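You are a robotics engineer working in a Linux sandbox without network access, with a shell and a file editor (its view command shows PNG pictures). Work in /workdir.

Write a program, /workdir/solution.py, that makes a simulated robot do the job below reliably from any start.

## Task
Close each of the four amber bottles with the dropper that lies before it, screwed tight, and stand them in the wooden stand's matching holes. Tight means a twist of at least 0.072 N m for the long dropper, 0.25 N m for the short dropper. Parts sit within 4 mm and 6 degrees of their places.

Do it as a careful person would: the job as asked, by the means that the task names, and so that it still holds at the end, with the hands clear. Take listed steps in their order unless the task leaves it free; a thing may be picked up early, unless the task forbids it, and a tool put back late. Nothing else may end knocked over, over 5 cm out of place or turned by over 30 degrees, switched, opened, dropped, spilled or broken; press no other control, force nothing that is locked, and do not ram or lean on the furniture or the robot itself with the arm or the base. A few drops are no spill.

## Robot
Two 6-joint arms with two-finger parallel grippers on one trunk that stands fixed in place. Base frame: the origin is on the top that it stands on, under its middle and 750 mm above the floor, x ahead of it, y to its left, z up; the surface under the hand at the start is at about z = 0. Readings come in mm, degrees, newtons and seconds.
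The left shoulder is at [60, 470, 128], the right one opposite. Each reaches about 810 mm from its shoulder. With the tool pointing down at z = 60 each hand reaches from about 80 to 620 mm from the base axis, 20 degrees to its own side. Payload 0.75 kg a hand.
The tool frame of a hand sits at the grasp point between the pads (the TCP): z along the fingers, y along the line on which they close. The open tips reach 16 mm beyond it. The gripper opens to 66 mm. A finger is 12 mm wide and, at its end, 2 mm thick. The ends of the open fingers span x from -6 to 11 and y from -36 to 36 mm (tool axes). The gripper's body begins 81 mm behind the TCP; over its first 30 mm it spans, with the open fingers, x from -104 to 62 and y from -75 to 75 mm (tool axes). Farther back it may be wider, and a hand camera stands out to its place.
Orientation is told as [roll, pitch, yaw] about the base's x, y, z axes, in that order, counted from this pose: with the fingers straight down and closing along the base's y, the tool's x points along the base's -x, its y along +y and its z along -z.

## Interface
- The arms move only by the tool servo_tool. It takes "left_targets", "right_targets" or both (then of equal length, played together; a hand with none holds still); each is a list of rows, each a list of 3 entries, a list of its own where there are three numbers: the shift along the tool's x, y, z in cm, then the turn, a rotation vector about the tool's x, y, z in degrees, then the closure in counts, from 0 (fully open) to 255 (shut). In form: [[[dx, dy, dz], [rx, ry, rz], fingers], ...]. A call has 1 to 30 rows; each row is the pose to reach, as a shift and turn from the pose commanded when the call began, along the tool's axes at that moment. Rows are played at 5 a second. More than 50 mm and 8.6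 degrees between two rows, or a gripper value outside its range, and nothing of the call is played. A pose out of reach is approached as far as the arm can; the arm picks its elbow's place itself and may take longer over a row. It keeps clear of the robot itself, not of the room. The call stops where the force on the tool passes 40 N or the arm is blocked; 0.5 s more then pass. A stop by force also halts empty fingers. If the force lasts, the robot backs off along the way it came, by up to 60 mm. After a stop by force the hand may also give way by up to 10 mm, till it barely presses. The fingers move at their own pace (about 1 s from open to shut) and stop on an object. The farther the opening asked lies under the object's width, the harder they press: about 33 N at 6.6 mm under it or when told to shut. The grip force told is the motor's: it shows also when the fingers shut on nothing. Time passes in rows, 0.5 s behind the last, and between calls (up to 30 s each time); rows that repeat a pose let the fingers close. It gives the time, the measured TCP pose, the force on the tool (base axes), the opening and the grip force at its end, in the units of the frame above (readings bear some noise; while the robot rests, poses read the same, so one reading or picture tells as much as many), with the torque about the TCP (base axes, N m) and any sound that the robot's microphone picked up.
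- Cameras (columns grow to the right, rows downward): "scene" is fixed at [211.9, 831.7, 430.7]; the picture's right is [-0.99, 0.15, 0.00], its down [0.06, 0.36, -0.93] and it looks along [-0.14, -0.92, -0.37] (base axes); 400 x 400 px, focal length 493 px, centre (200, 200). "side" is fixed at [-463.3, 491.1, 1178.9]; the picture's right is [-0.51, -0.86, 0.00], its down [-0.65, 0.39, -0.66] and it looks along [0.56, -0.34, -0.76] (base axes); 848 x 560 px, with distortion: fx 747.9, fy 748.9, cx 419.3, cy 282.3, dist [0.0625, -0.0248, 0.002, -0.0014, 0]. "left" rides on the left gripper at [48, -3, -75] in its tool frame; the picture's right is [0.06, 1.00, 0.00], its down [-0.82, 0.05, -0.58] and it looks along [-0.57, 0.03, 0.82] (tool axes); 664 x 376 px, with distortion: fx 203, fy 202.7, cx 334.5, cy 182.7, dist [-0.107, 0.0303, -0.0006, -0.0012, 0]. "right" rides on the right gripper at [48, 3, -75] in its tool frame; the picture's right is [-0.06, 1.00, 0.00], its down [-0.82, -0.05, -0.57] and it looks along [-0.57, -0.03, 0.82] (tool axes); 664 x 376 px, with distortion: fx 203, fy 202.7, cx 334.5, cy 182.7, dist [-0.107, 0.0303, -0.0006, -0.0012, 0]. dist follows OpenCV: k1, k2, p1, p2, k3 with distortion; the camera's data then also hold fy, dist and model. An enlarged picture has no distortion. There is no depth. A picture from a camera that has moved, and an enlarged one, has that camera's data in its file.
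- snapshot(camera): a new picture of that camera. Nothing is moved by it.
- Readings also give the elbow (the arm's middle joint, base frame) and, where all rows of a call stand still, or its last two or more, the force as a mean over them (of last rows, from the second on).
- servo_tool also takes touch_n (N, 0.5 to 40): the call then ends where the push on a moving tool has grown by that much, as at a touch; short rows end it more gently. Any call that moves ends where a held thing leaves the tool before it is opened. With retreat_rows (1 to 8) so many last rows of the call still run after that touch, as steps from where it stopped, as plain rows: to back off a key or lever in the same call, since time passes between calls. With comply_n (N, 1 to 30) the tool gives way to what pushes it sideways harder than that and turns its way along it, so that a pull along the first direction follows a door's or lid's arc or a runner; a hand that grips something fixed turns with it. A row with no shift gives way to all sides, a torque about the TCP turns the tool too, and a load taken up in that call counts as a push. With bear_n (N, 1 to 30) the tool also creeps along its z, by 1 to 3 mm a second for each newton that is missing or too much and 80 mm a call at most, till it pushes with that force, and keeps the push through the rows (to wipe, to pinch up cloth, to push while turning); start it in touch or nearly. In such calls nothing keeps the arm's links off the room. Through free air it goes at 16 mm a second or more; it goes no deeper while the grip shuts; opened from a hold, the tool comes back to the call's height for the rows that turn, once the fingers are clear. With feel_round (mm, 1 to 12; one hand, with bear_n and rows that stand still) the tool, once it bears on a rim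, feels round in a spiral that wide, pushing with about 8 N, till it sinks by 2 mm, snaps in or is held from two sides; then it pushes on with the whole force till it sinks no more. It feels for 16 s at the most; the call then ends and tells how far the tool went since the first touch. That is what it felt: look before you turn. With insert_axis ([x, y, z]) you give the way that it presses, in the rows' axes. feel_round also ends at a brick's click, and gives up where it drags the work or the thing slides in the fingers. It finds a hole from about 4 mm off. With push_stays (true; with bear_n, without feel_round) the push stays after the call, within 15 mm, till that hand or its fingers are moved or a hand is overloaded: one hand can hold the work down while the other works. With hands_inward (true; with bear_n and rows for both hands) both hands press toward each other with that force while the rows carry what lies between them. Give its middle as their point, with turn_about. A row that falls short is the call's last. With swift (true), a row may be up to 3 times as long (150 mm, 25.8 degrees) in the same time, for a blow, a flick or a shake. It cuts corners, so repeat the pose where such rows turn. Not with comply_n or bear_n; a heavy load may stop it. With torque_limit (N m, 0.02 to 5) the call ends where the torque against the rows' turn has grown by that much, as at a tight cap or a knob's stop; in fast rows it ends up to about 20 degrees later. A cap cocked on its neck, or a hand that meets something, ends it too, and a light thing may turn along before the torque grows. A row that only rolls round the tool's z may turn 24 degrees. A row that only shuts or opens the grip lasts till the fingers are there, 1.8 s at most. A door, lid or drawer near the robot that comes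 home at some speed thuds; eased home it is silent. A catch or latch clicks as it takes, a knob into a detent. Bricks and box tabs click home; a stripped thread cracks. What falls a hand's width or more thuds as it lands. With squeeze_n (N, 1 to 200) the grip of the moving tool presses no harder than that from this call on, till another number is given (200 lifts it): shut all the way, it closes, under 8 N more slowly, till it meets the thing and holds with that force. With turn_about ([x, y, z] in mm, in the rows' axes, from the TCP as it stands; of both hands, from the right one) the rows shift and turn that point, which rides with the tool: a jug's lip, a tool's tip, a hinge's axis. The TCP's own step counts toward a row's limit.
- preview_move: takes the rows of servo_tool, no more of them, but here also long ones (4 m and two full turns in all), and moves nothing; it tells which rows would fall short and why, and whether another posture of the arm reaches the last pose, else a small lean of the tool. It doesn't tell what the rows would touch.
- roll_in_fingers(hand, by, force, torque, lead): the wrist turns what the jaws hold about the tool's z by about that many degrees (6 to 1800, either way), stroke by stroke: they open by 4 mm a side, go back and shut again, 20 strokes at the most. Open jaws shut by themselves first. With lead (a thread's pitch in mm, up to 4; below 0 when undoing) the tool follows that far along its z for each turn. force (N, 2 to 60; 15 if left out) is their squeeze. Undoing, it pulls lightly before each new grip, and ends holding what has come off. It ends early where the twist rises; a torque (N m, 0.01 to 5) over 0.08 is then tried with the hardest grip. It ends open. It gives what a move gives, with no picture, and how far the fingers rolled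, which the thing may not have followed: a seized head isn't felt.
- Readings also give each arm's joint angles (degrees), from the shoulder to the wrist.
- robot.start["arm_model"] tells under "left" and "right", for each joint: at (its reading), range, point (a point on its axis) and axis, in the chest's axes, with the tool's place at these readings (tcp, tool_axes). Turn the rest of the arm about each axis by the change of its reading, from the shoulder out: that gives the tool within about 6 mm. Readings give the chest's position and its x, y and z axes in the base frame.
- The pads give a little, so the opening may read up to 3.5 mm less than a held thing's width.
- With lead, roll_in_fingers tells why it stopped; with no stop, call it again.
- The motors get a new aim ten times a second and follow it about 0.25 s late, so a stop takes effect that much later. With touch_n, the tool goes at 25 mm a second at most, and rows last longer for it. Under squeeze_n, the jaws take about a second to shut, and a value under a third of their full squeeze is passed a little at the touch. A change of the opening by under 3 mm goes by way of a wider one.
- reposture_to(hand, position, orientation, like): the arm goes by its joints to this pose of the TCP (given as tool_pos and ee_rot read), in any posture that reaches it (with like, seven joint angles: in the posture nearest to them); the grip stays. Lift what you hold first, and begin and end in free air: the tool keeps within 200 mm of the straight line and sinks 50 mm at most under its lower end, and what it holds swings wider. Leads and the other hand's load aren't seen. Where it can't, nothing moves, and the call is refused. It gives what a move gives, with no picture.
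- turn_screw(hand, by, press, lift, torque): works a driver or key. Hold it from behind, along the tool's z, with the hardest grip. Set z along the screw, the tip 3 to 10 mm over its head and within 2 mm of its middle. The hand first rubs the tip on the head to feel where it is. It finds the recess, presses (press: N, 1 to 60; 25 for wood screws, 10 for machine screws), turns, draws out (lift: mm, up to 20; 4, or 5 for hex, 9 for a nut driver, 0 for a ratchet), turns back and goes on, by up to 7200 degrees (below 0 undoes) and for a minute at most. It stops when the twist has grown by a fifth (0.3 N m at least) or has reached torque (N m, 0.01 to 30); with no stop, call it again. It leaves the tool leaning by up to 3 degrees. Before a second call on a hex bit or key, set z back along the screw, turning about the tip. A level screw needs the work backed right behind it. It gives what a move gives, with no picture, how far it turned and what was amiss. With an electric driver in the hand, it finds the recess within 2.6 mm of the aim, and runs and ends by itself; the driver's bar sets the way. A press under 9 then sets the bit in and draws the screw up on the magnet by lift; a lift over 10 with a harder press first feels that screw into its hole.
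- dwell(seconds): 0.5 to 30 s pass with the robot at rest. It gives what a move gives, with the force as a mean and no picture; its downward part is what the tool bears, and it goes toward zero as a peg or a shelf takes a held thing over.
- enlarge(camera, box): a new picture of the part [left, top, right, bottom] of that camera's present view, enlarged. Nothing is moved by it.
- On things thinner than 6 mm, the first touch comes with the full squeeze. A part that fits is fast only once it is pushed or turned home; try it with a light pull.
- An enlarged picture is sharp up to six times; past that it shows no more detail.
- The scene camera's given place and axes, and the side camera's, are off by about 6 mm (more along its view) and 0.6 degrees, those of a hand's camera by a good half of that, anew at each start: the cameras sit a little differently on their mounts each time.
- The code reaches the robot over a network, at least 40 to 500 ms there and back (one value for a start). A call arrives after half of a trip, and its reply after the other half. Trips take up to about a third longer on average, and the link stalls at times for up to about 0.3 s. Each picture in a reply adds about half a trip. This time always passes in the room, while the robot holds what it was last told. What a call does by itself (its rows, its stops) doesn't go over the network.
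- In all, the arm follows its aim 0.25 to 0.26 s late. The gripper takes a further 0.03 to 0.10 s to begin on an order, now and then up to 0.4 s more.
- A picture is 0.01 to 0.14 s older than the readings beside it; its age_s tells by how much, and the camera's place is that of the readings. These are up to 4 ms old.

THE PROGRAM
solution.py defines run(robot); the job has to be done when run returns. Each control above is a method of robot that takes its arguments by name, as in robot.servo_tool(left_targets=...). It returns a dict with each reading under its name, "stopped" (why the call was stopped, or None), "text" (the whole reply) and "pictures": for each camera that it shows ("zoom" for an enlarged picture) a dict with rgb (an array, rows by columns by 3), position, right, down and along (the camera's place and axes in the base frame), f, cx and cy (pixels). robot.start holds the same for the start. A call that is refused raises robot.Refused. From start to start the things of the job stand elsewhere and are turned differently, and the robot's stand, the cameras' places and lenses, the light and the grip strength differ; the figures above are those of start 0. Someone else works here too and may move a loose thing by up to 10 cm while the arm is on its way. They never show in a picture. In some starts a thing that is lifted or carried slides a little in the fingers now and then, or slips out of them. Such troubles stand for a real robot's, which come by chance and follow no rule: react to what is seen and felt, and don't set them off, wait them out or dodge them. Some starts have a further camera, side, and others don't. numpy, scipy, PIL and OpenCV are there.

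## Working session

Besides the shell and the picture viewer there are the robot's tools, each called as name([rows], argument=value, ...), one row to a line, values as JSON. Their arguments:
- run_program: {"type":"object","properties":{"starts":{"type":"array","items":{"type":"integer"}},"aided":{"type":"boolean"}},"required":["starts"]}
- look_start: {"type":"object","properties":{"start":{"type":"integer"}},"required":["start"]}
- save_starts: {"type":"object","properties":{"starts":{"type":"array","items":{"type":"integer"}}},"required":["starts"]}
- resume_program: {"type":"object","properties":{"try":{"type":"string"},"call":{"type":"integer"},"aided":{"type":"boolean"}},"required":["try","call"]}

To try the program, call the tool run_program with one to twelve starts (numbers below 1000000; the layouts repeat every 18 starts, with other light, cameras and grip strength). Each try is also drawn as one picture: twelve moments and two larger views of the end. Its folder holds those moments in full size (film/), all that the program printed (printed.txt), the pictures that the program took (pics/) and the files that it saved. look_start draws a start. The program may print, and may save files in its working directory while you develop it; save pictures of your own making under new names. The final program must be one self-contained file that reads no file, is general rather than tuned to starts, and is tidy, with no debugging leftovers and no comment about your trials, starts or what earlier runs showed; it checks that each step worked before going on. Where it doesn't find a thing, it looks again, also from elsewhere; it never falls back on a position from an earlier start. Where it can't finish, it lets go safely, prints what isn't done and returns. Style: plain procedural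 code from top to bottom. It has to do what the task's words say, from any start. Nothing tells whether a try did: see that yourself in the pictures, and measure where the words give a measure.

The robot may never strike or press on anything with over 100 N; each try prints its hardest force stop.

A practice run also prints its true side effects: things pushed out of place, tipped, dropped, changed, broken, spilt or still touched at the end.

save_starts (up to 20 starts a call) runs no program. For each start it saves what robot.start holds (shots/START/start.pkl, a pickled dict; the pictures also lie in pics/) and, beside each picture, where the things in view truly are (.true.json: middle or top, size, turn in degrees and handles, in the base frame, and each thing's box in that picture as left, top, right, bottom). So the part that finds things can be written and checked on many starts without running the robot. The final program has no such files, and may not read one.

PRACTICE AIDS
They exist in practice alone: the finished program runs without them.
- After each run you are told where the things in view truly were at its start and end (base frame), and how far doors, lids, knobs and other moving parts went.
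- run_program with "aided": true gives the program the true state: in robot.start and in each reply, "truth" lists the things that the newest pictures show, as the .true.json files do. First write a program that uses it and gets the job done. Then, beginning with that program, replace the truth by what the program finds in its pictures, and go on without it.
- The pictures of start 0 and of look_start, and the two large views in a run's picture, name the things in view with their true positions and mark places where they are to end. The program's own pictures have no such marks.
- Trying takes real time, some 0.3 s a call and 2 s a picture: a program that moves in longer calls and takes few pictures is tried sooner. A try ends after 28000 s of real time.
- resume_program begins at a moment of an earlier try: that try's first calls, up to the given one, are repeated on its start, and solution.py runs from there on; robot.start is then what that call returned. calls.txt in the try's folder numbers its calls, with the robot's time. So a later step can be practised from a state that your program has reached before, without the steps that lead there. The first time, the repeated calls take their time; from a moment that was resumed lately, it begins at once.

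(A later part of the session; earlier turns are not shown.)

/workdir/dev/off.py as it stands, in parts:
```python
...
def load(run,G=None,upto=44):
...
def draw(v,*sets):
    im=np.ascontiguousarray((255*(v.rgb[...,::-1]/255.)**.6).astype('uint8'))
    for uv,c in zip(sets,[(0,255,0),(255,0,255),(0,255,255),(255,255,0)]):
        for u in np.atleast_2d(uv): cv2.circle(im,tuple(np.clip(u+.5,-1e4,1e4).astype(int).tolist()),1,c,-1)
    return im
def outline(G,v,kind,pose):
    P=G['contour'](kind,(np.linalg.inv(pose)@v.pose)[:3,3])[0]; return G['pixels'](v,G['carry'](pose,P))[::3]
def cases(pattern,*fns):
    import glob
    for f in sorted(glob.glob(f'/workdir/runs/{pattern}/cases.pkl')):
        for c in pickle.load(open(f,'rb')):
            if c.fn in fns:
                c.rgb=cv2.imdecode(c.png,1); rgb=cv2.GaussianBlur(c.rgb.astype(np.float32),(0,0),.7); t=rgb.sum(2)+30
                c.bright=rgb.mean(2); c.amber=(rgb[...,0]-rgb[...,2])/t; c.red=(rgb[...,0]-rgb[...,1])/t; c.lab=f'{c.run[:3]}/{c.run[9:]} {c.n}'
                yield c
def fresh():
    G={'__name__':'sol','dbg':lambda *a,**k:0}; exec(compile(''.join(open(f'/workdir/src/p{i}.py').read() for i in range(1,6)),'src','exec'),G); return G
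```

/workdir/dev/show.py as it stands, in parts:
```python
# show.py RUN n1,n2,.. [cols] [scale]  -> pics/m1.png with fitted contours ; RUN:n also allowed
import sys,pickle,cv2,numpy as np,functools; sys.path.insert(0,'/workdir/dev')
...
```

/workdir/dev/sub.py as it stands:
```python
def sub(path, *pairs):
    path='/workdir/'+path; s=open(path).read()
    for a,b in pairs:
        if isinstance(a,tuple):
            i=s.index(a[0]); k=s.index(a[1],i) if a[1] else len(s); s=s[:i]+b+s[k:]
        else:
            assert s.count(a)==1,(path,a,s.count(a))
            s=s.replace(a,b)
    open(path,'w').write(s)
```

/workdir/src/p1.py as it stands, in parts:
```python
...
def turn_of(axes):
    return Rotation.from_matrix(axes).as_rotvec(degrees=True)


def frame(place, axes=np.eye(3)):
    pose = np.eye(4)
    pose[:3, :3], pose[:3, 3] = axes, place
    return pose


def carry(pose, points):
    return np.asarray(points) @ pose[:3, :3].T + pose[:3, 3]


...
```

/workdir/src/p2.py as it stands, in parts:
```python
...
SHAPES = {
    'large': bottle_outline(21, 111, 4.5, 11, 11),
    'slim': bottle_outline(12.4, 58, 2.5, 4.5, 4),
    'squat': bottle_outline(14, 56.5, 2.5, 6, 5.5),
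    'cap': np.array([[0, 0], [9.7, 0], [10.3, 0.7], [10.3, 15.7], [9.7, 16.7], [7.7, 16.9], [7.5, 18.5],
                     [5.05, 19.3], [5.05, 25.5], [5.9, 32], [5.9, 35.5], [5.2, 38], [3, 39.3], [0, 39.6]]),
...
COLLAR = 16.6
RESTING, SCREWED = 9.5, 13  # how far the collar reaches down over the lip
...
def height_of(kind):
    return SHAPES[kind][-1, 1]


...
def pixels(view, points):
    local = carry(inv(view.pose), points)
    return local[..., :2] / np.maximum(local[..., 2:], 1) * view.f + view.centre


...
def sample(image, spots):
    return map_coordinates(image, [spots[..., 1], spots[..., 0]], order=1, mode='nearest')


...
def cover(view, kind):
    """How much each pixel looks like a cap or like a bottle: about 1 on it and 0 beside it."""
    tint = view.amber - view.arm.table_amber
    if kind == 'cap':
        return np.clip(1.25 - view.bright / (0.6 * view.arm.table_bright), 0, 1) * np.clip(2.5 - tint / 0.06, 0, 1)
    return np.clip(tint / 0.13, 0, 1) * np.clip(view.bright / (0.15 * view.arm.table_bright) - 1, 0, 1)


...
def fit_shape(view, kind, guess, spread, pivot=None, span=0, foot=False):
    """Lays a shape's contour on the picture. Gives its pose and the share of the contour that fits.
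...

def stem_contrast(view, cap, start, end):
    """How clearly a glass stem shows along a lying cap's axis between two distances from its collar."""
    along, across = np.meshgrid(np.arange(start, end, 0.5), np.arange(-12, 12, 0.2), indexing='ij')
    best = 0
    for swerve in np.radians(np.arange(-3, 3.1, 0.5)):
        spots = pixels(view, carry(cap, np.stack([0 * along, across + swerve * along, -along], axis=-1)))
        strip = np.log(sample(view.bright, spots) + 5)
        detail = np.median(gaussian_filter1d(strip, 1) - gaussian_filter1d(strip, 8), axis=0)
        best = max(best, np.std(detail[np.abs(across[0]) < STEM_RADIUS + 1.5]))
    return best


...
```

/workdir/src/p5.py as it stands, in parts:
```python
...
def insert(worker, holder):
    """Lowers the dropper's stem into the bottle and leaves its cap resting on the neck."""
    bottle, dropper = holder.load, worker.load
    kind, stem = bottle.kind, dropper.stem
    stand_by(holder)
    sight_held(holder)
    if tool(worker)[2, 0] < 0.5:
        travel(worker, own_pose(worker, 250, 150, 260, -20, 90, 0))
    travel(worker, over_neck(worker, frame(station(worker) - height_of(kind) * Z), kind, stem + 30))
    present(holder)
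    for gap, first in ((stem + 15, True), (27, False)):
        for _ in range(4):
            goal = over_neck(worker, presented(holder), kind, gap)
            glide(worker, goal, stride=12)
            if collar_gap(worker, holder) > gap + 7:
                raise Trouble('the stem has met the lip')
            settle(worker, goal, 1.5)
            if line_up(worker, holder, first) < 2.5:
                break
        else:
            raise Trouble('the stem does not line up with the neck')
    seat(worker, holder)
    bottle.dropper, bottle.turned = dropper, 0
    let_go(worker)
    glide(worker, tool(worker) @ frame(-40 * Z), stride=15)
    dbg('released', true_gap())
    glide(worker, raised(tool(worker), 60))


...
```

```bash
cd /workdir && grep -n -E "held|gripped|TROUBLE|=====|pick|set down|down" runs/012_start36/dbg.txt | cut -c1-220 | head -70
```

```text
20:[70 130s] ===== 0 large
21:[71 134s] pick left large 0 0 18.0
24:[80 147s] gripped left 16.6
25:[81 150s] STOP stopped in row 7 (left hand): the held thing left the tool; the commanded pose is now the measured one
26:[81 150s] TROUBLE the left hand lost the large bottle
29:[92 165s] pick left large 0 0 18.0
32:[101 178s] gripped left 16.2
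35:[112 199s] gripped right 38.3
36:[116 207s] pick left cap 0 0 18.0
39:[123 217s] gripped left 20.4
40:[126 220s] held right 0.63 [-3.  -0.2  2.5] [ 0.3  2.3 -0. ] <large err [-4.8  2.4  2.6] tilt 0.2/1> <large err [-4.2  1.7  5.1] tilt 2.3/1>
62:[189 326s] gripped left 20.4
63:[193 333s] held left 0.54 [-3.7  0.2  0.2] [0.1 1.7 0. ] <large err [ 2.8  0.1 -1.9] tilt 0.8/0> <large err [ 0.7  0.5 -1.7] tilt 1.1/0>
64:[195 336s] held left 0.79 [-3.1 -0.2 -0.6] [-0.1  1.6 -0. ] <large err [ 0.1 -2.8 -1.4] tilt 0.3/0> <large err [-0.5 -1.3 -2.1] tilt 1.3/0>
67:[199 343s] set down [-0.1 -1.1  1.4] <large err [-1.3 -3.7 -2.1] tilt 0.4/1>
68:[202 350s] pick right large 0 0 18.0
71:[212 368s] gripped right 20.4
77:[220 379s] TROUBLE the right arm was stopped
84:[237 403s] down 14.39 <foot [1.  0.5 0.5] tilt 1>
89:[247 416s] down 14.39 <foot [-0.31765669  0.51149902  0.5       ] tilt 1>
95:[258 430s] down 14.78 <foot [1.  0.5 1.5] tilt 1>
100:[266 440s] TROUBLE the right arm was stopped
107:[281 461s] down 14.95 <foot [-0.31765669  0.51149902  1.5       ] tilt 2>
113:[291 474s] down 14.49 <foot [1.68234331 1.51149902 0.5       ] tilt 1>
118:[302 488s] down 14.64 <foot [0.68234331 0.51149902 0.5       ] tilt 1>
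123:[310 498s] TROUBLE the right arm was stopped
130:[325 519s] down 15.11 <foot [0.68234331 2.51149902 1.5       ] tilt 2>
136:[336 533s] down 15.03 <foot [0.68234331 1.51149902 1.5       ] tilt 2>
141:[346 546s] down 14.7 <foot [1.68234331 1.51149902 0.5       ] tilt 3>
147:[357 560s] down 15.15 <foot [0.68234331 1.51149902 2.5       ] tilt 3>
152:[366 572s] down 15.27 <foot [0.365088   1.54599256 1.5       ] tilt 3>
158:[377 587s] down 15.41 <foot [2.365088   1.54599256 1.5       ] tilt 4>
159:[378 588s] TROUBLE the large bottle does not go into its hole
160:[386 601s] held right 0.48 [11.1 -1.8 -4.7] [-0.1 -3.9 -0. ] <large err [-6.2 -3.4 15.4] tilt 0.5/4> <large err [-2.   2.7 10.5] tilt 3.5/4>
162:[390 608s] set down [-1.3 -0.6 15.8] <large err [-2.3  3.4 10.3] tilt 0.0/8>
164:[392 611s] ===== 1 slim
165:[393 616s] pick left slim 0 0 18.0
168:[403 630s] gripped left 15.8
171:[414 652s] gripped right 21.3
172:[418 660s] pick left cap 0 0 18.0
175:[426 671s] gripped left 20.2
176:[429 675s] held right 0.87 [ 0.7 -0.1  1. ] [-0.1  0.8  0. ] <slim  err [-4.6 -2.4  2. ] tilt 0.6/1> <slim  err [-4.5 -1.3  3. ] tilt 0.9/1>
208:[517 810s] gripped left 20.2
209:[521 816s] held left 0.45 [-2.   0.6 -1.9] [ 0.4  1.1 -0. ] <slim  err [ 2.3  0.7 -0.1] tilt 1.1/1> <slim  err [ 0.9  1.3 -2.1] tilt 0.8/1>
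210:[523 820s] held left 0.61 [-1.9 -0.2 -1. ] [-0.   2.1 -0. ] <slim  err [ 0.3 -2.2 -0.2] tilt 0.2/1> <slim  err [-0.  -1.4 -1.2] tilt 2.2/1>
213:[529 830s] set down [-0.2 -3.   0.5] <slim  err [-1.1 -3.7  0.5] tilt 0.6/2>
214:[532 837s] pick right slim -75 20 14.25
217:[540 854s] gripped right 20.0
225:[555 878s] down -1.16 <foot [-0.80966832  0.81413281  0.        ] tilt 1>
228:[559 883s] ===== 2 squat
229:[560 886s] pick left squat 0 0 18.0
232:[569 899s] gripped left 16.0
235:[580 922s] gripped right 24.8
236:[584 929s] pick left cap 0 20 15.0
239:[592 941s] gripped left 20.3
240:[595 945s] held right 0.88 [ 0.3 -0.2  0.9] [0.  0.8 0. ] <squat err [-5.1 -1.3  1.9] tilt 0.7/1> <squat err [-4.9 -0.7  2.8] tilt 1.3/1>
295:[738 1151s] gripped left 20.5
296:[742 1158s] held left 0.4 [-0.2 -0.5 -1.7] [-0.9 -0.2  0. ] <squat err [ 1.3  1.1 -3.3] tilt 0.5/1> <squat err [ 1.  1. -5.] tilt 0.5/1>
297:[744 1161s] held left 0.61 [-0.2 -0.8  1. ] [-1.2  1.4  0. ] <squat err [ 0.1 -1.6 -2.7] tilt 0.2/1> <squat err [ 0.1 -2.1 -1.7] tilt 1.9/1>
300:[750 1171s] set down [ 0.6 -2.4 -2.7] <squat err [-1.5 -2.3 -2.7] tilt 0.3/1>
301:[753 1178s] pick right squat -75 20 14.25
304:[764 1199s] gripped right 20.4
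311:[781 1226s] down -2.35 <foot [-0.05771359 -1.01644767  0.        ] tilt 0>
314:[785 1230s] ===== 3 squat
315:[786 1232s] pick right squat 30 0 17.7
318:[795 1247s] gripped right 16.0
322:[805 1271s] gripped left 24.1
323:[809 1278s] pick right cap 0 20 14.19
326:[818 1292s] gripped right 20.3
327:[821 1296s] held left 1.0 [-0.2  0.4  0.9] [ 0.2  0.6 -0. ] <squat err [-1.1  0.8  0.4] tilt 1.1/3> <squat err [-0.8  0.7  1.3] tilt 0.6/3>
```

```bash
cd /workdir && cat dev/moves.py && python3 - <<'E'
import pickle,numpy as np
log=pickle.load(open('runs/012_start36/log.pkl','rb'))
for n in list(range(79,84))+list(range(210,219)):
    name,kw,r=log[n]
    T=[t for t in r.get('truth') or [] if 'large' in t['name'] or t['size'][2]>100]
    arm='left' if n<100 else 'right'
    print(n,name,r.get(arm+'_tool_pos'),r.get(arm+'_ee_rot'),r.get(arm+'_gripper_width'),r.get(arm+'_grasp_force'),[(t['name'][:12],t['centre'],t['tilt']) for t in T][:2])
print(log[213][2]['text'][:1500])
E
```

```text
# moves.py RUN SOL : replays and stores each play() call's wanted and reached joints in runs/RUN/moves.pkl, plus cases.pkl
import sys,io,pickle,numpy as np,contextlib
src=open('/workdir/dev/grab.py').read()
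hook='''
M=[]; p0=G['play']
def play(arm,path):
    q0,s0,n=arm.read.copy(),arm.side.copy(),len(p.log); fr=sys._getframe(2); who=fr.f_code.co_name+'/'+fr.f_back.f_code.co_name
    p0(arm,path); M.append(S(run=run,n=n,arm=arm.name,who=who,q0=q0,s0=s0,s1=arm.side.copy(),goal=path[-1]-arm.offset,q1=arm.read.copy(),rows=len(path),load=bool(arm.load),err=G['tool'](arm)[:3,3]-G['forward'](arm,path[-1])[:3,3]))
G['play']=play
try:
'''
exec(src.replace('\ntry:\n',hook)); pickle.dump(M,open(f'/workdir/runs/{run}/moves.pkl','wb'))Traceback (most recent call last):
  File "<stdin>", line 5, in <module>
KeyError: 'size'
```

```bash
cd /workdir && cat > dev/v1.py <<'E'
import sys; sys.path.insert(0,'dev')
from off import *
cs=[c for c in cases('012_start36','sight_held','stand')]
print([(c.lab,c.fn) for c in cs]); print(vars(cs[0]).keys())
ims=[]
for c in cs[:6]+cs[-10:]:
    im=draw(c); s=300/max(im.shape[:2]); im=cv2.resize(im,None,fx=s,fy=s); t=np.zeros((300,300,3),'uint8'); t[:im.shape[0],:im.shape[1]]=im[:300,:300]
    cv2.putText(t,c.lab+c.fn,(2,12),0,.45,(0,255,255)); ims.append(t)
cv2.imwrite('pics/m1.png',np.vstack([np.hstack(ims[i:i+4]) for i in range(0,16,4)]))
E
python3 dev/v1.py
```

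```text
[('012/36 70', 'stand'), ('012/36 126', 'sight_held'), ('012/36 193', 'sight_held'), ('012/36 195', 'sight_held'), ('012/36 216', 'stand'), ('012/36 218', 'stand'), ('012/36 228', 'stand'), ('012/36 230', 'stand'), ('012/36 240', 'stand'), ('012/36 250', 'stand'), ('012/36 261', 'stand'), ('012/36 274', 'stand'), ('012/36 276', 'stand'), ('012/36 284', 'stand'), ('012/36 294', 'stand'), ('012/36 305', 'stand'), ('012/36 318', 'stand'), ('012/36 320', 'stand'), ('012/36 328', 'stand'), ('012/36 339', 'stand'), ('012/36 349', 'stand'), ('012/36 360', 'stand'), ('012/36 369', 'stand'), ('012/36 386', 'sight_held'), ('012/36 429', 'sight_held'), ('012/36 521', 'sight_held'), ('012/36 523', 'sight_held'), ('012/36 544', 'stand'), ('012/36 546', 'stand'), ('012/36 595', 'sight_held'), ('012/36 742', 'sight_held'), ('012/36 744', 'sight_held'), ('012/36 768', 'stand'), ('012/36 770', 'stand'), ('012/36 821', 'sight_held'), ('012/36 913', 'sight_held'), ('012/36 916', 'stand'), ('012/36 918', 'stand')]
dict_keys(['run', 'n', 'fn', 'png', 'pose', 'f', 'centre', 'arm', 'mate', 'truth', 'guess', 'got', 'hole', 'rgb', 'bright', 'amber', 'red', 'lab'])
```

View /workdir/pics/m1.png

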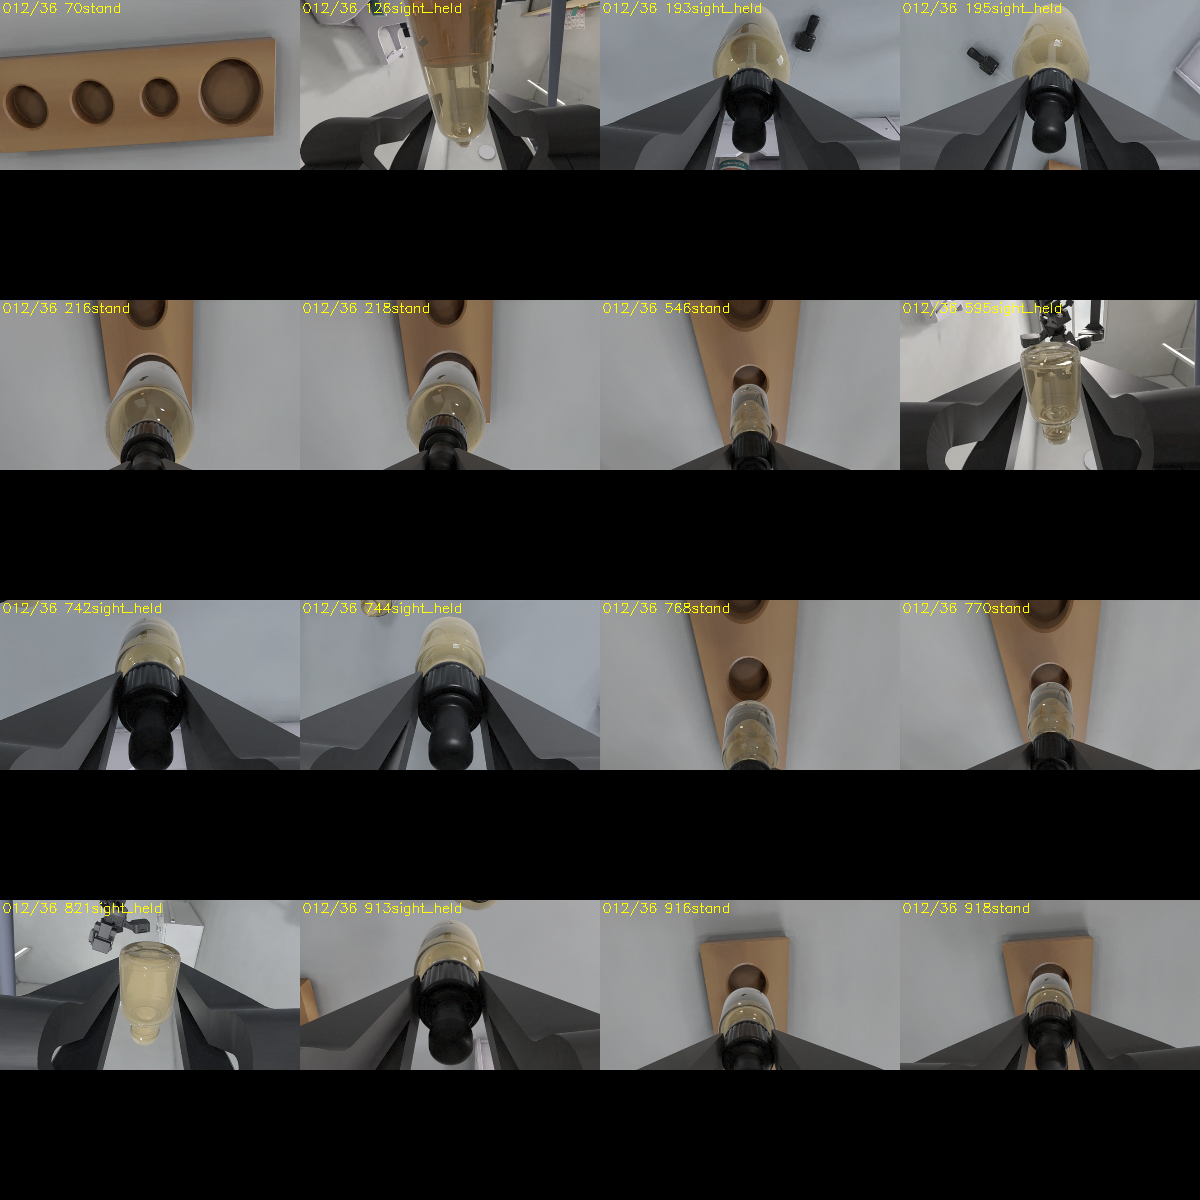

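```bash
cd /workdir && cat dev/grab.py && python3 - <<'E'
import pickle,numpy as np
log=pickle.load(open('runs/012_start36/log.pkl','rb'))
for n in list(range(79,84))+list(range(210,219)):
    name,kw,r=log[n]
    T=[t for t in r.get('truth') or [] if 'size' in t and 'dropper' in t['name'] and t['size'][2]>100]
    arm='left' if n<100 else 'right'
    print(n,name,r.get(arm+'_tool_pos'),r.get(arm+'_ee_rot'),r.get(arm+'_gripper_width'),r.get(arm+'_grasp_force'),[(t['name'][:12],t['centre'],t['tilt']) for t in T][:1])
E
```

```text
# grab.py RUN SOL : replays RUN with dev/SOL and stores every fit's inputs in runs/RUN/cases.pkl
import sys,io,pickle,numpy as np,copy,contextlib
from types import SimpleNamespace as S
run=sys.argv[1]; G={'__name__':'sol'}; exec(compile(open('/workdir/dev/'+sys.argv[2]).read(),'s','exec'),G)
log=pickle.load(open(f'/workdir/runs/{run}/log.pkl','rb'))
G['_D']['proxy']=p=G['_Proxy'](None,log,len(log)-1); G['_D']['file']=io.StringIO(); W=G['world']; C=[]
def keep(view,fn,**k):
    a=view.arm; o=G['other'](a)
    arm=lambda a:S(name=a.name,table_bright=a.table_bright,table_amber=a.table_amber,table_red=a.table_red,tool=G['tool'](a),held=G['held'](a) if a.load else None,kind=a.load.kind if a.load else None,width=a.width)
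    C.append(S(run=run,n=view.n,fn=fn,png=log[view.n][2]['pictures']['zoom']['rgb'],pose=view.pose,f=view.f,centre=view.centre,arm=arm(a),mate=arm(o),truth=G['truth'](''),**k))
f0,s0=G['fit_shape'],G['fit_stand']
def f(view,kind,guess,spread,pivot=None,span=0,**k):
    r=f0(view,kind,guess,spread,pivot,span,**k); keep(view,sys._getframe(1).f_code.co_name,kind=kind,guess=guess,got=r,first=sys._getframe(1).f_locals.get('first')); return r
def s(view,guess):
    r=s0(view,guess); keep(view,'stand',guess=guess,got=r,hole=sys._getframe(1).f_locals.get('hole')); return r
G['fit_shape'],G['fit_stand']=f,s
try:
    with contextlib.redirect_stdout(io.StringIO()): G['_run0'](p)
except SystemExit as e: print(e)
pickle.dump(C,open(f'/workdir/runs/{run}/cases.pkl','wb')); print(run,len(C))
79 servo_tool [60.6, 200.5, 116.7] [-1.8, -0.4, -81.7] 38.1 0.1 [('large droppe', [65.0, 204.0, 56.0], 0)]
80 servo_tool [60.2, 201.0, 116.9] [-1.9, -0.7, -81.5] 16.6 32.9 [('large droppe', [65.0, 204.0, 56.0], 0)]
81 servo_tool [59.6, 200.9, 200.6] [-1.7, -0.6, -81.9] 0.0 26.0 [('large droppe', [65.0, 202.0, 56.0], 0)]
82 servo_tool [59.6, 200.8, 200.6] [-1.7, -0.6, -81.9] 0.0 26.0 [('large droppe', [65.0, 202.0, 56.0], 0)]
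83 servo_tool [59.4, 200.8, 200.6] [-1.8, -0.6, -81.9] 37.9 0.0 [('large droppe', [65.0, 202.0, 56.0], 0)]
210 servo_tool [230.0, -9.6, 117.0] [0.6, -1.4, 65.8] 37.9 0.0 [('large droppe', [231.0, -16.0, 56.0], 0)]
211 servo_tool [229.0, -9.1, 115.4] [0.4, -1.2, 65.3] 37.9 0.1 [('large droppe', [231.0, -16.0, 56.0], 0)]
212 servo_tool [229.2, -8.7, 115.2] [0.5, -1.2, 65.3] 20.4 33.1 [('large droppe', [231.0, -16.0, 56.0], 0)]
213 servo_tool [228.9, -8.0, 195.5] [0.7, -0.6, 66.3] 10.1 33.3 [('large droppe', [230.0, -16.0, 111.0], 1)]
214 servo_tool [349.6, -284.8, 191.2] [-0.5, -2.1, 85.8] 10.1 32.8 [('large droppe', [349.0, -289.0, 105.0], 2)]
215 servo_tool [350.3, -281.4, 193.2] [-0.7, -1.4, 86.7] 10.1 32.5 [('large droppe', [350.0, -287.0, 107.0], 1)]
216 enlarge None None None None [('large droppe', [350.0, -287.0, 107.0], 1)]
217 servo_tool [352.5, -276.4, 165.6] [-1.4, -1.5, 86.2] 10.1 33.4 [('large droppe', [352.0, -282.0, 79.0], 2)]
218 enlarge None None None None [('large droppe', [352.0, -282.0, 79.0], 2)]
```

```bash
cd /workdir && cat > dev/v2.py <<'E'
import sys,time; sys.path.insert(0,'dev')
from off import *
G=fresh(); globals().update({k:G[k] for k in 'frame Z inv carry fit_shape height_of turn_of norm SCREWED COLLAR'.split()})
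ims=[];R=[]
for c in cases('012*','sight_held'):
    hold=inv(c.arm.tool)@c.guess
    if abs(hold[0,2])>.8: continue
    guess=c.guess@frame((height_of(c.kind)-SCREWED)*Z)
    t=time.time()
    fits=[fit_shape(c,'cap',guess@frame(-s*Z),[2,.5,4,1,2],pivot=COLLAR/2) for s in range(-12,31,6)]
    d=[(inv(guess)@p@frame(8*Z))[:3,3]-8*Z for p,s in fits]; sh=np.array([s for p,s in fits]); b=sh.argmax()
    R.append(np.r_[d[b],turn_of((inv(guess)@fits[b][0])[:3,:3])[:2],sh[b]])
    if len(R)%6==0 or abs(d[b][2])>3: print(c.lab,c.kind,(sh*100).astype(int),np.array(d)[:,2],R[-1],round(time.time()-t,1))
    if len(R)%7==0 or abs(d[b][2])>4:
        im=draw(c,outline(G,c,'cap',fits[b][0])); im=cv2.resize(im,(400,226)); cv2.putText(im,c.lab,(2,12),0,.45,(0,255,255)); ims.append(im)
R=np.array(R); print(len(R),np.median(R,0),np.std(R,0),np.percentile(R[:,5],[0,10,50])*100)
ims=(ims+[0*ims[0]]*12)[:12]
cv2.imwrite('pics/m1.png',np.vstack([np.hstack(ims[i:i+3]) for i in range(0,12,3)]))
E
python3 dev/v2.py
```

```text
012/21 352 slim [38 54 54 54 55 55 53 36] [ 13.7   1.7   0.7  -0.5  -1.4  -5.8  -8.8 -16.2] [-1.7 -0.1 -5.8  1.5 -5.   0.6] 1.3
012/21 525 squat [53 53 53 51 53 26 28 12] [  4.5   3.4   2.3   1.2   0.3  -8.4 -14.2 -29.9] [-1.2 -0.   4.5  0.8 -1.6  0.5] 1.4
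012/21 527 squat [53 53 53 53 53 24 24  9] [  4.7   3.4   2.4   1.7   0.6 -11.8 -14.9 -32.3] [-1.5  0.3  4.7  0.8 -1.4  0.5] 1.4
012/24 181 large [60 57 57 57 57 56 58 12] [  4.1   2.6   1.2   0.   -1.3  -2.4  -4.4 -31.5] [-1.6  0.   4.1  0.2 -1.5  0.6] 1.3
012/24 331 slim [37 51 52 51 38 52 34 36] [ 14.4   2.9   1.8   0.4  -0.9  -6.1 -13.7 -15.7] [-1.3 -0.2 -6.1  0.3 -3.8  0.5] 1.3
012/24 333 slim [46 69 69 68 67 64 17 17] [  8.2   3.5   2.2   0.9  -0.2  -1.6 -18.3 -27.4] [-1.5 -0.1  3.5 -0.1 -1.3  0.7] 1.4
012/24 528 squat [52 52 51 51 50 31 15 13] [  5.8   4.6   3.6   2.6   1.5 -11.4 -26.7 -28.7] [-1.7 -0.1  5.8  0.6 -1.4  0.5] 1.3
012/24 530 squat [66 65 62 63 65 62 10  7] [  5.5   4.3   3.5   2.6   1.5  -0.2 -23.8 -30. ] [-1.9 -0.4  5.5  0.3 -1.   0.7] 1.2
012/27 382 slim [62 58 61 64 60 23 15 13] [  4.5   3.5   2.6   1.6   0.5 -14.4 -24.4 -29.7] [ 0.3  0.8  1.6  0.9 -0.3  0.6] 1.2
012/27 556 squat [73 70 71 70 69 43 17 14] [  5.7   4.5   3.5   2.4   1.1  -6.2 -24.1 -29.2] [-1.8  0.6  5.7  1.2 -2.3  0.7] 1.1
012/29 181 large [68 69 69 67 68 69 27  7] [  4.8   3.7   2.5   1.2   0.   -1.2 -11.4 -29.6] [-0.5  0.1  3.7 -0.2 -0.3  0.7] 1.1
012/29 339 slim [35 51 53 52 53 30 21 22] [ 14.2   3.2   2.    0.8  -0.2 -11.8 -22.8 -26.3] [-0.3  0.1  2.   0.1  0.7  0.5] 1.3
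012/29 521 squat [53 50 51 51 50 13 12 27] [  4.9   3.6   2.4   1.1  -0.1 -17.6 -21.8 -27.9] [-1.1 -0.2  4.9  1.1 -0.8  0.5] 1.3
012/29 523 squat [56 53 54 53 53  9  9 18] [  5.1   3.9   2.8   1.6   0.5 -18.9 -25.1 -28.7] [-0.6 -0.3  5.1  1.1 -0.8  0.6] 1.4
012/30 181 large [59 60 58 59 60 60  5 10] [  5.    3.9   3.    2.1   0.8  -0.2 -23.7 -33.7] [ 1.8 -0.2  0.8 -0.2  1.   0.6] 1.3
012/30 183 large [57 58 55 57 58 58  5  4] [  5.1   4.    3.1   2.2   1.    0.  -23.7 -32.2] [-0.1  0.   4.  -0.2 -0.7  0.6] 1.2
012/32 183 large [62 59 58 58 59 59 24 12] [  3.8   2.4   1.1  -0.2  -1.5  -2.8 -10.6 -30.8] [-1.  -0.   3.8 -0.7 -2.2  0.6] 1.3
012/32 185 large [65 65 51 54 57 64 32 61] [  8.7   7.2   4.8   4.4   2.8  -0.4 -14.2  -6.5] [ 1.  -0.2  8.7 -0.5  4.4  0.7] 1.4
012/32 341 slim [51 36 46 45 39 35 16 11] [  7.2   8.1   5.3   1.7  -0.8  -4.  -30.7 -35.1] [-0.7 -0.5  7.2 -0.2  5.2  0.5] 1.4
012/32 652 squat [52 51 51 52 40 13 13 10] [  6.5   5.3   4.3   3.2  -2.3 -17.2 -25.5 -29.4] [-0.9  0.1  6.5 -0.3 -1.8  0.5] 1.5
012/32 654 squat [35 55 54 53 34 33 28 32] [ 12.1   8.1   6.5   4.9  -3.7  -5.8 -13.2 -21.6] [ 0.8 -0.7  8.1  0.6 -4.9  0.6] 1.4
012/32 829 squat [38 54 54 54 54 29 21  8] [ 14.6   3.3   2.    0.8  -0.3  -7.4 -16.1 -29.4] [-1.2 -0.2  3.3 -0.5 -0.5  0.5] 1.2
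012/35 174 large [59 58 58 58 58 58 31  6] [  4.5   3.    1.8   0.6  -0.7  -2.   -9.6 -30.5] [-1.4 -0.2  4.5 -1.1 -1.3  0.6] 0.9
012/35 176 large [59 61 61 60 58 20 19 13] [  7.5   5.8   4.4   3.    1.6 -11.2 -14.8 -27. ] [ 0.1  1.1  5.8 -2.5  2.   0.6] 1.1
012/35 338 slim [53 51 51 53 51 36 16 13] [  3.7   2.8   1.9   1.1   0.7  -6.8 -21.4 -33.6] [-0.5  0.1  3.7  0.2 -1.1  0.5] 1.1
012/35 340 slim [53 53 53 53 25 19 14 10] [  4.    3.    1.9   1.1  -5.1  -7.9 -22.7 -27.9] [-0.7  0.   4.   0.  -1.4  0.5] 1.1
012/36 193 large [58 60 59 62 62 61 55  5] [  3.6   2.4   1.1   0.2  -0.8  -1.9  -3.5 -29.7] [-0.4 -0.   0.2 -0.1  0.7  0.6] 1.1
012/36 386 large [25 55 53 59 49 24 22 20] [  9.6   0.3  -1.8  -4.9  -8.9 -17.2 -20.2 -25.2] [ 5.5 -2.  -4.9  0.3  0.4  0.6] 1.0
012/36 744 squat [72 71 71 72 72 71  8  3] [  5.7   4.4   3.5   2.6   1.6   0.1 -23.6 -31.4] [-1.7  0.1  5.7 -1.2 -1.5  0.7] 1.3
012/37 184 large [59 59 59 59 59 58  6 14] [  4.9   3.4   2.    0.7  -0.6  -2.  -24.  -31.1] [-1.7  0.1  4.9 -0.8 -1.8  0.6] 1.1
012/37 186 large [66 62 65 63 64 63 63  6] [  4.2   2.9   1.5   0.2  -1.1  -2.5  -3.9 -29.7] [-2.   0.4  4.2 -0.9 -1.6  0.7] 1.2
012/37 571 squat [30 58 58 58 61 61 10 10] [ 15.    2.3   1.1  -0.2  -1.5  -2.7 -27.5 -29.8] [ 0.4  0.1 -1.5 -0.4  0.6  0.6] 1.0
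012/40 189 large [76 71 72 68 27 24 38  8] [  9.3   7.9   6.6   5.3  -5.1  -9.4 -15.  -29.1] [-1.5  0.9  9.3 -3.   0.4  0.8] 1.2
012/40 341 slim [41 54 56 55 50 44 30 10] [ 13.5   4.1   3.1   1.8  -3.4  -7.  -12.6 -25.8] [-0.5  0.3  3.1 -0.6 -0.3  0.6] 1.0
012/40 343 slim [59 59 60 60 45 41 43 15] [  4.8   4.    3.2   2.1  -2.3  -8.6 -10.8 -28.6] [-0.3 -0.2  3.2 -0.8 -0.3  0.6] 1.0
012/40 553 squat [53 53 52 52 22 23 17 16] [  4.6   3.6   2.5   1.6  -6.5  -8.6 -22.9 -27.6] [-0.4 -0.2  3.6  2.  -1.1  0.5] 0.9
012/43 175 large [65 63 61 62 63 62 60  5] [  3.6   2.5   1.5   0.5  -0.6  -1.9  -3.1 -28.8] [-1.6  0.1  3.6  0.5 -1.4  0.7] 1.1
012/43 341 slim [42 53 53 52 52 42 41 20] [ 14.2   2.3   1.4   0.5  -0.6  -7.9 -10.  -30.4] [-0.9 -0.3  2.3  1.2 -1.1  0.5] 1.3
012/43 343 slim [53 53 53 52 40 44 17 16] [  3.8   2.9   2.    1.1  -3.1  -6.7 -23.2 -31.2] [-1.   0.4  3.8  1.1 -1.7  0.5] 1.2
012/49 186 large [59 60 58 57 57 57 20  5] [  4.3   3.2   1.9   0.6  -0.5  -1.7 -13.6 -31.2] [-0.3  0.6  3.2  1.  -0.9  0.6] 1.0
012/49 188 large [62 62 61 61 61 61 19  6] [  3.9   2.7   1.6   0.4  -0.8  -2.   -9.6 -31.7] [-1.4  0.3  3.9  1.1 -1.2  0.6] 1.0
012/49 358 slim [40 54 55 54 50 33 18 14] [  7.8   4.7   3.6   2.5   0.3 -14.5 -26.6 -33.4] [-0.3  0.8  3.6 -2.   2.7  0.6] 1.3
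82 [-0.4  0.   2.  -0.1 -0.3  0.6] [1.2 0.4 3.  0.9 1.5 0.1] [47.7 53.3 59.4]
```

View /workdir/pics/m1.png

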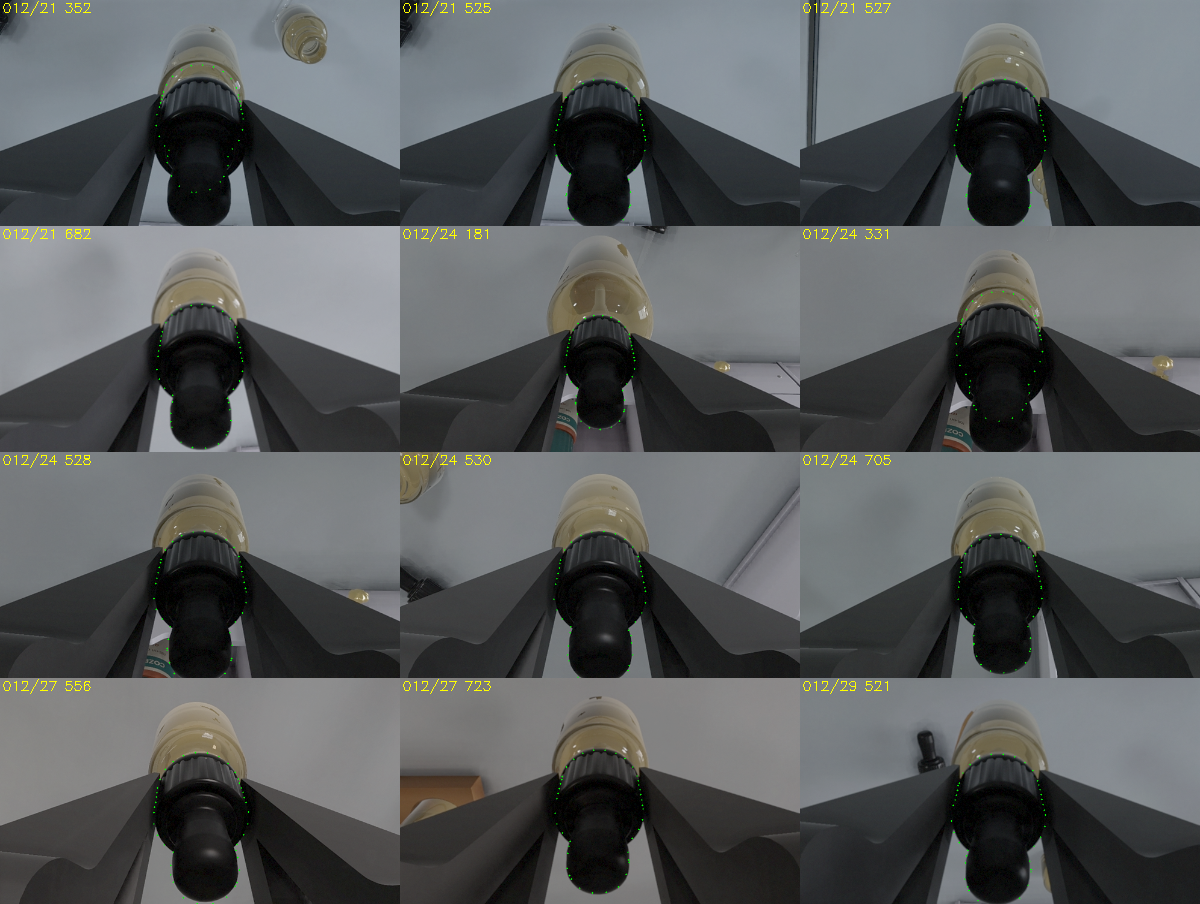

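```bash
cd /workdir && cat > dev/v2.py <<'E'
import sys,time; sys.path.insert(0,'dev')
from off import *
G=fresh(); globals().update({k:G[k] for k in 'frame Z inv carry fit_shape height_of turn_of norm SCREWED COLLAR'.split()})
cs=[c for c in cases('012*','sight_held') if abs((inv(c.arm.tool)@c.guess)[0,2])<.8]
for spread in ([.5,.3,5,.3,.3],[.3,.3,8,.3,.1]):
  R=[]
  for c in cs[::2]:
    guess=c.guess@frame((height_of(c.kind)-SCREWED)*Z)
    fits=[fit_shape(c,'cap',guess@frame(-s*Z),spread,pivot=COLLAR/2) for s in range(-12,31,6)]
    d=[(inv(guess)@p@frame(8*Z))[:3,3]-8*Z for p,s in fits]; sh=np.array([s for p,s in fits]); b=sh.argmax()
    R.append(np.r_[d[b],turn_of((inv(guess)@fits[b][0])[:3,:3])[:2],sh[b]])
    if abs(d[b][2]-1)>3.5: print(c.lab,c.kind,(sh*100).astype(int),np.array(d)[:,2],R[-1])
  R=np.array(R); print(spread,len(R),np.median(R,0),np.std(R,0),np.percentile(R[:,5],[0,10,50])*100)
E
python3 dev/v2.py
```

```text
012/21 352 slim [15 53 53 53 53 50 54 51] [ 6.9  0.3  0.2  0.1  0.  -7.  -7.9 -9.5] [-0.2 -0.  -7.9  0.2 -0.1  0.5]
012/32 339 slim [34 50 51 51 54 51 43 29] [  7.4   1.2   1.    0.9  -5.6  -6.6  -7.9 -11.6] [-0.5 -0.4 -5.6  0.2 -0.1  0.5]
012/32 652 squat [48 50 49 50 38 13 12 12] [  4.7   4.6   4.5   4.3  -7.8 -21.2 -21.7 -22.5] [ 0.2  0.2  4.6 -0.4 -0.1  0.5]
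012/35 176 large [54 48 43 52 57 26  6  2] [  7.3   7.4   7.2   6.9   6.    2.6 -21.1 -31.8] [ 0.1  1.4  6.  -1.   0.2  0.6]
[0.5, 0.3, 5, 0.3, 0.3] 41 [ 0.   0.   1.6 -0.1 -0.   0.6] [0.3 0.4 2.3 0.4 0.1 0.1] [46.9 53.7 57.9]
012/21 352 slim [28 53 53 54 54 54 53 55] [ 6.4  0.4  0.3  0.3  0.3 -7.4 -7.5 -8.1] [-0.1 -0.  -8.1  0.3 -0.   0.6]
012/32 339 slim [39 50 51 51 52 52 54 45] [ 6.9  1.3  1.3  1.3 -6.3 -6.6 -6.6 -7.7] [-0.2 -0.3 -6.6  0.1 -0.   0.5]
012/32 652 squat [47 49 49 50 35 14 12 10] [  4.7   4.7   4.7   4.7  -9.3 -21.  -20.6 -21. ] [ 0.1  0.2  4.7 -0.4 -0.   0.5]
012/35 176 large [50 40 40 41 41 31  8  2] [  6.9   7.    7.    6.9   6.8   4.6 -22.3 -33.5] [-0.2  1.5  6.9 -1.   0.   0.5]
[0.3, 0.3, 8, 0.3, 0.1] 41 [ 0.   0.1  1.7 -0.1 -0.   0.6] [0.2 0.4 2.5 0.4 0.  0.1] [46.1 52.4 57.9]
```

```bash
cd /workdir && python3 - <<'E'
import sys; sys.path.insert(0,'dev')
from sub import sub
sub('src/p2.py',('''def stem_contrast(''','''def slide_of(view, kind, pose):
    """How far a shape between the fingers has slid down its axis, by the rows of the picture that it fills."""
    slides, rows = np.arange(-4, 34, 0.5), np.arange(len(view.bright))
    section = np.vstack([SHAPES[kind] @ [side * X, Z] for side in (-1, 1)])
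    across, down = pixels(view, carry(pose, section - slides[:, None, None] * Z)).T
    middle = np.c_[np.polyval(np.polyfit(down.ravel(), across.ravel(), 1), rows), rows]
    filled = np.cumsum(sample(cv2.blur(cover(view, kind), (25, 1)), middle) - 0.4)
    scores = np.interp(down.max(axis=0), rows, filled) - np.interp(down.min(axis=0), rows, filled)
    return slides[np.argmax(scores - np.abs(slides) * view.f / 3000)]


def stem_contrast('''))
E
cat > dev/v2.py <<'E'
import sys,time; sys.path.insert(0,'dev')
from off import *
G=fresh(); globals().update({k:G[k] for k in 'frame Z inv carry fit_shape height_of turn_of norm SCREWED COLLAR slide_of'.split()})
R={};ims=[]
for c in cases('012*','sight_held'):
    side=abs((inv(c.arm.tool)@c.guess)[0,2])>.8
    guess,kind=(c.guess,c.kind) if side else (c.guess@frame((height_of(c.kind)-SCREWED)*Z),'cap')
    s=[slide_of(c,kind,guess@frame(k*Z))-k for k in (0,8,16)]
    R.setdefault((side,c.kind),[]).append(s)
    if np.abs(s).max()>4:
        print(c.lab,c.kind,side,s)
        im=draw(c,outline(G,c,kind,guess),outline(G,c,kind,guess@frame(-s[0]*Z))); im=cv2.resize(im,(400,226)); cv2.putText(im,c.lab,(2,12),0,.45,(0,255,255)); ims.append(im)
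for k,v in R.items(): print(k,len(v),np.median(v,0),np.std(v,0))
ims=(ims+[0*ims[0]]*15)[:15]
cv2.imwrite('pics/m1.png',np.vstack([np.hstack(ims[i:i+3]) for i in range(0,15,3)]))
E
python3 dev/v2.py
```

```text
012/24 181 large False [np.float64(-4.0), np.float64(-6.0), np.float64(-6.0)]
012/32 185 large False [np.float64(-4.0), np.float64(-12.0), np.float64(-12.0)]
012/32 341 slim False [np.float64(-4.0), np.float64(-5.0), np.float64(-5.0)]
012/32 652 squat False [np.float64(-4.0), np.float64(-4.5), np.float64(-4.5)]
012/32 654 squat False [np.float64(-4.0), np.float64(-12.0), np.float64(-14.0)]
012/35 176 large False [np.float64(-4.0), np.float64(-6.5), np.float64(-6.0)]
012/40 189 large False [np.float64(-4.0), np.float64(-6.0), np.float64(-6.0)]
012/43 250 slim True [np.float64(-1.5), np.float64(-9.5), np.float64(-9.5)]
(np.True_, 'large') 12 [-1.  -1.5 -1.5] [1.6 1.7 1.7]
(np.False_, 'large') 25 [-1.5 -1.5 -1.5] [1.6 2.8 2.8]
(np.True_, 'slim') 11 [-1.  -1.5 -1.5] [0.6 2.5 2.5]
(np.False_, 'slim') 22 [-0.2 -0.5 -0.5] [1.3 1.5 1.5]
(np.True_, 'squat') 25 [-0.5 -1.  -1. ] [0.8 1.  1. ]
(np.False_, 'squat') 35 [-1.5 -1.5 -1.5] [1.1 2.1 2.3]
```

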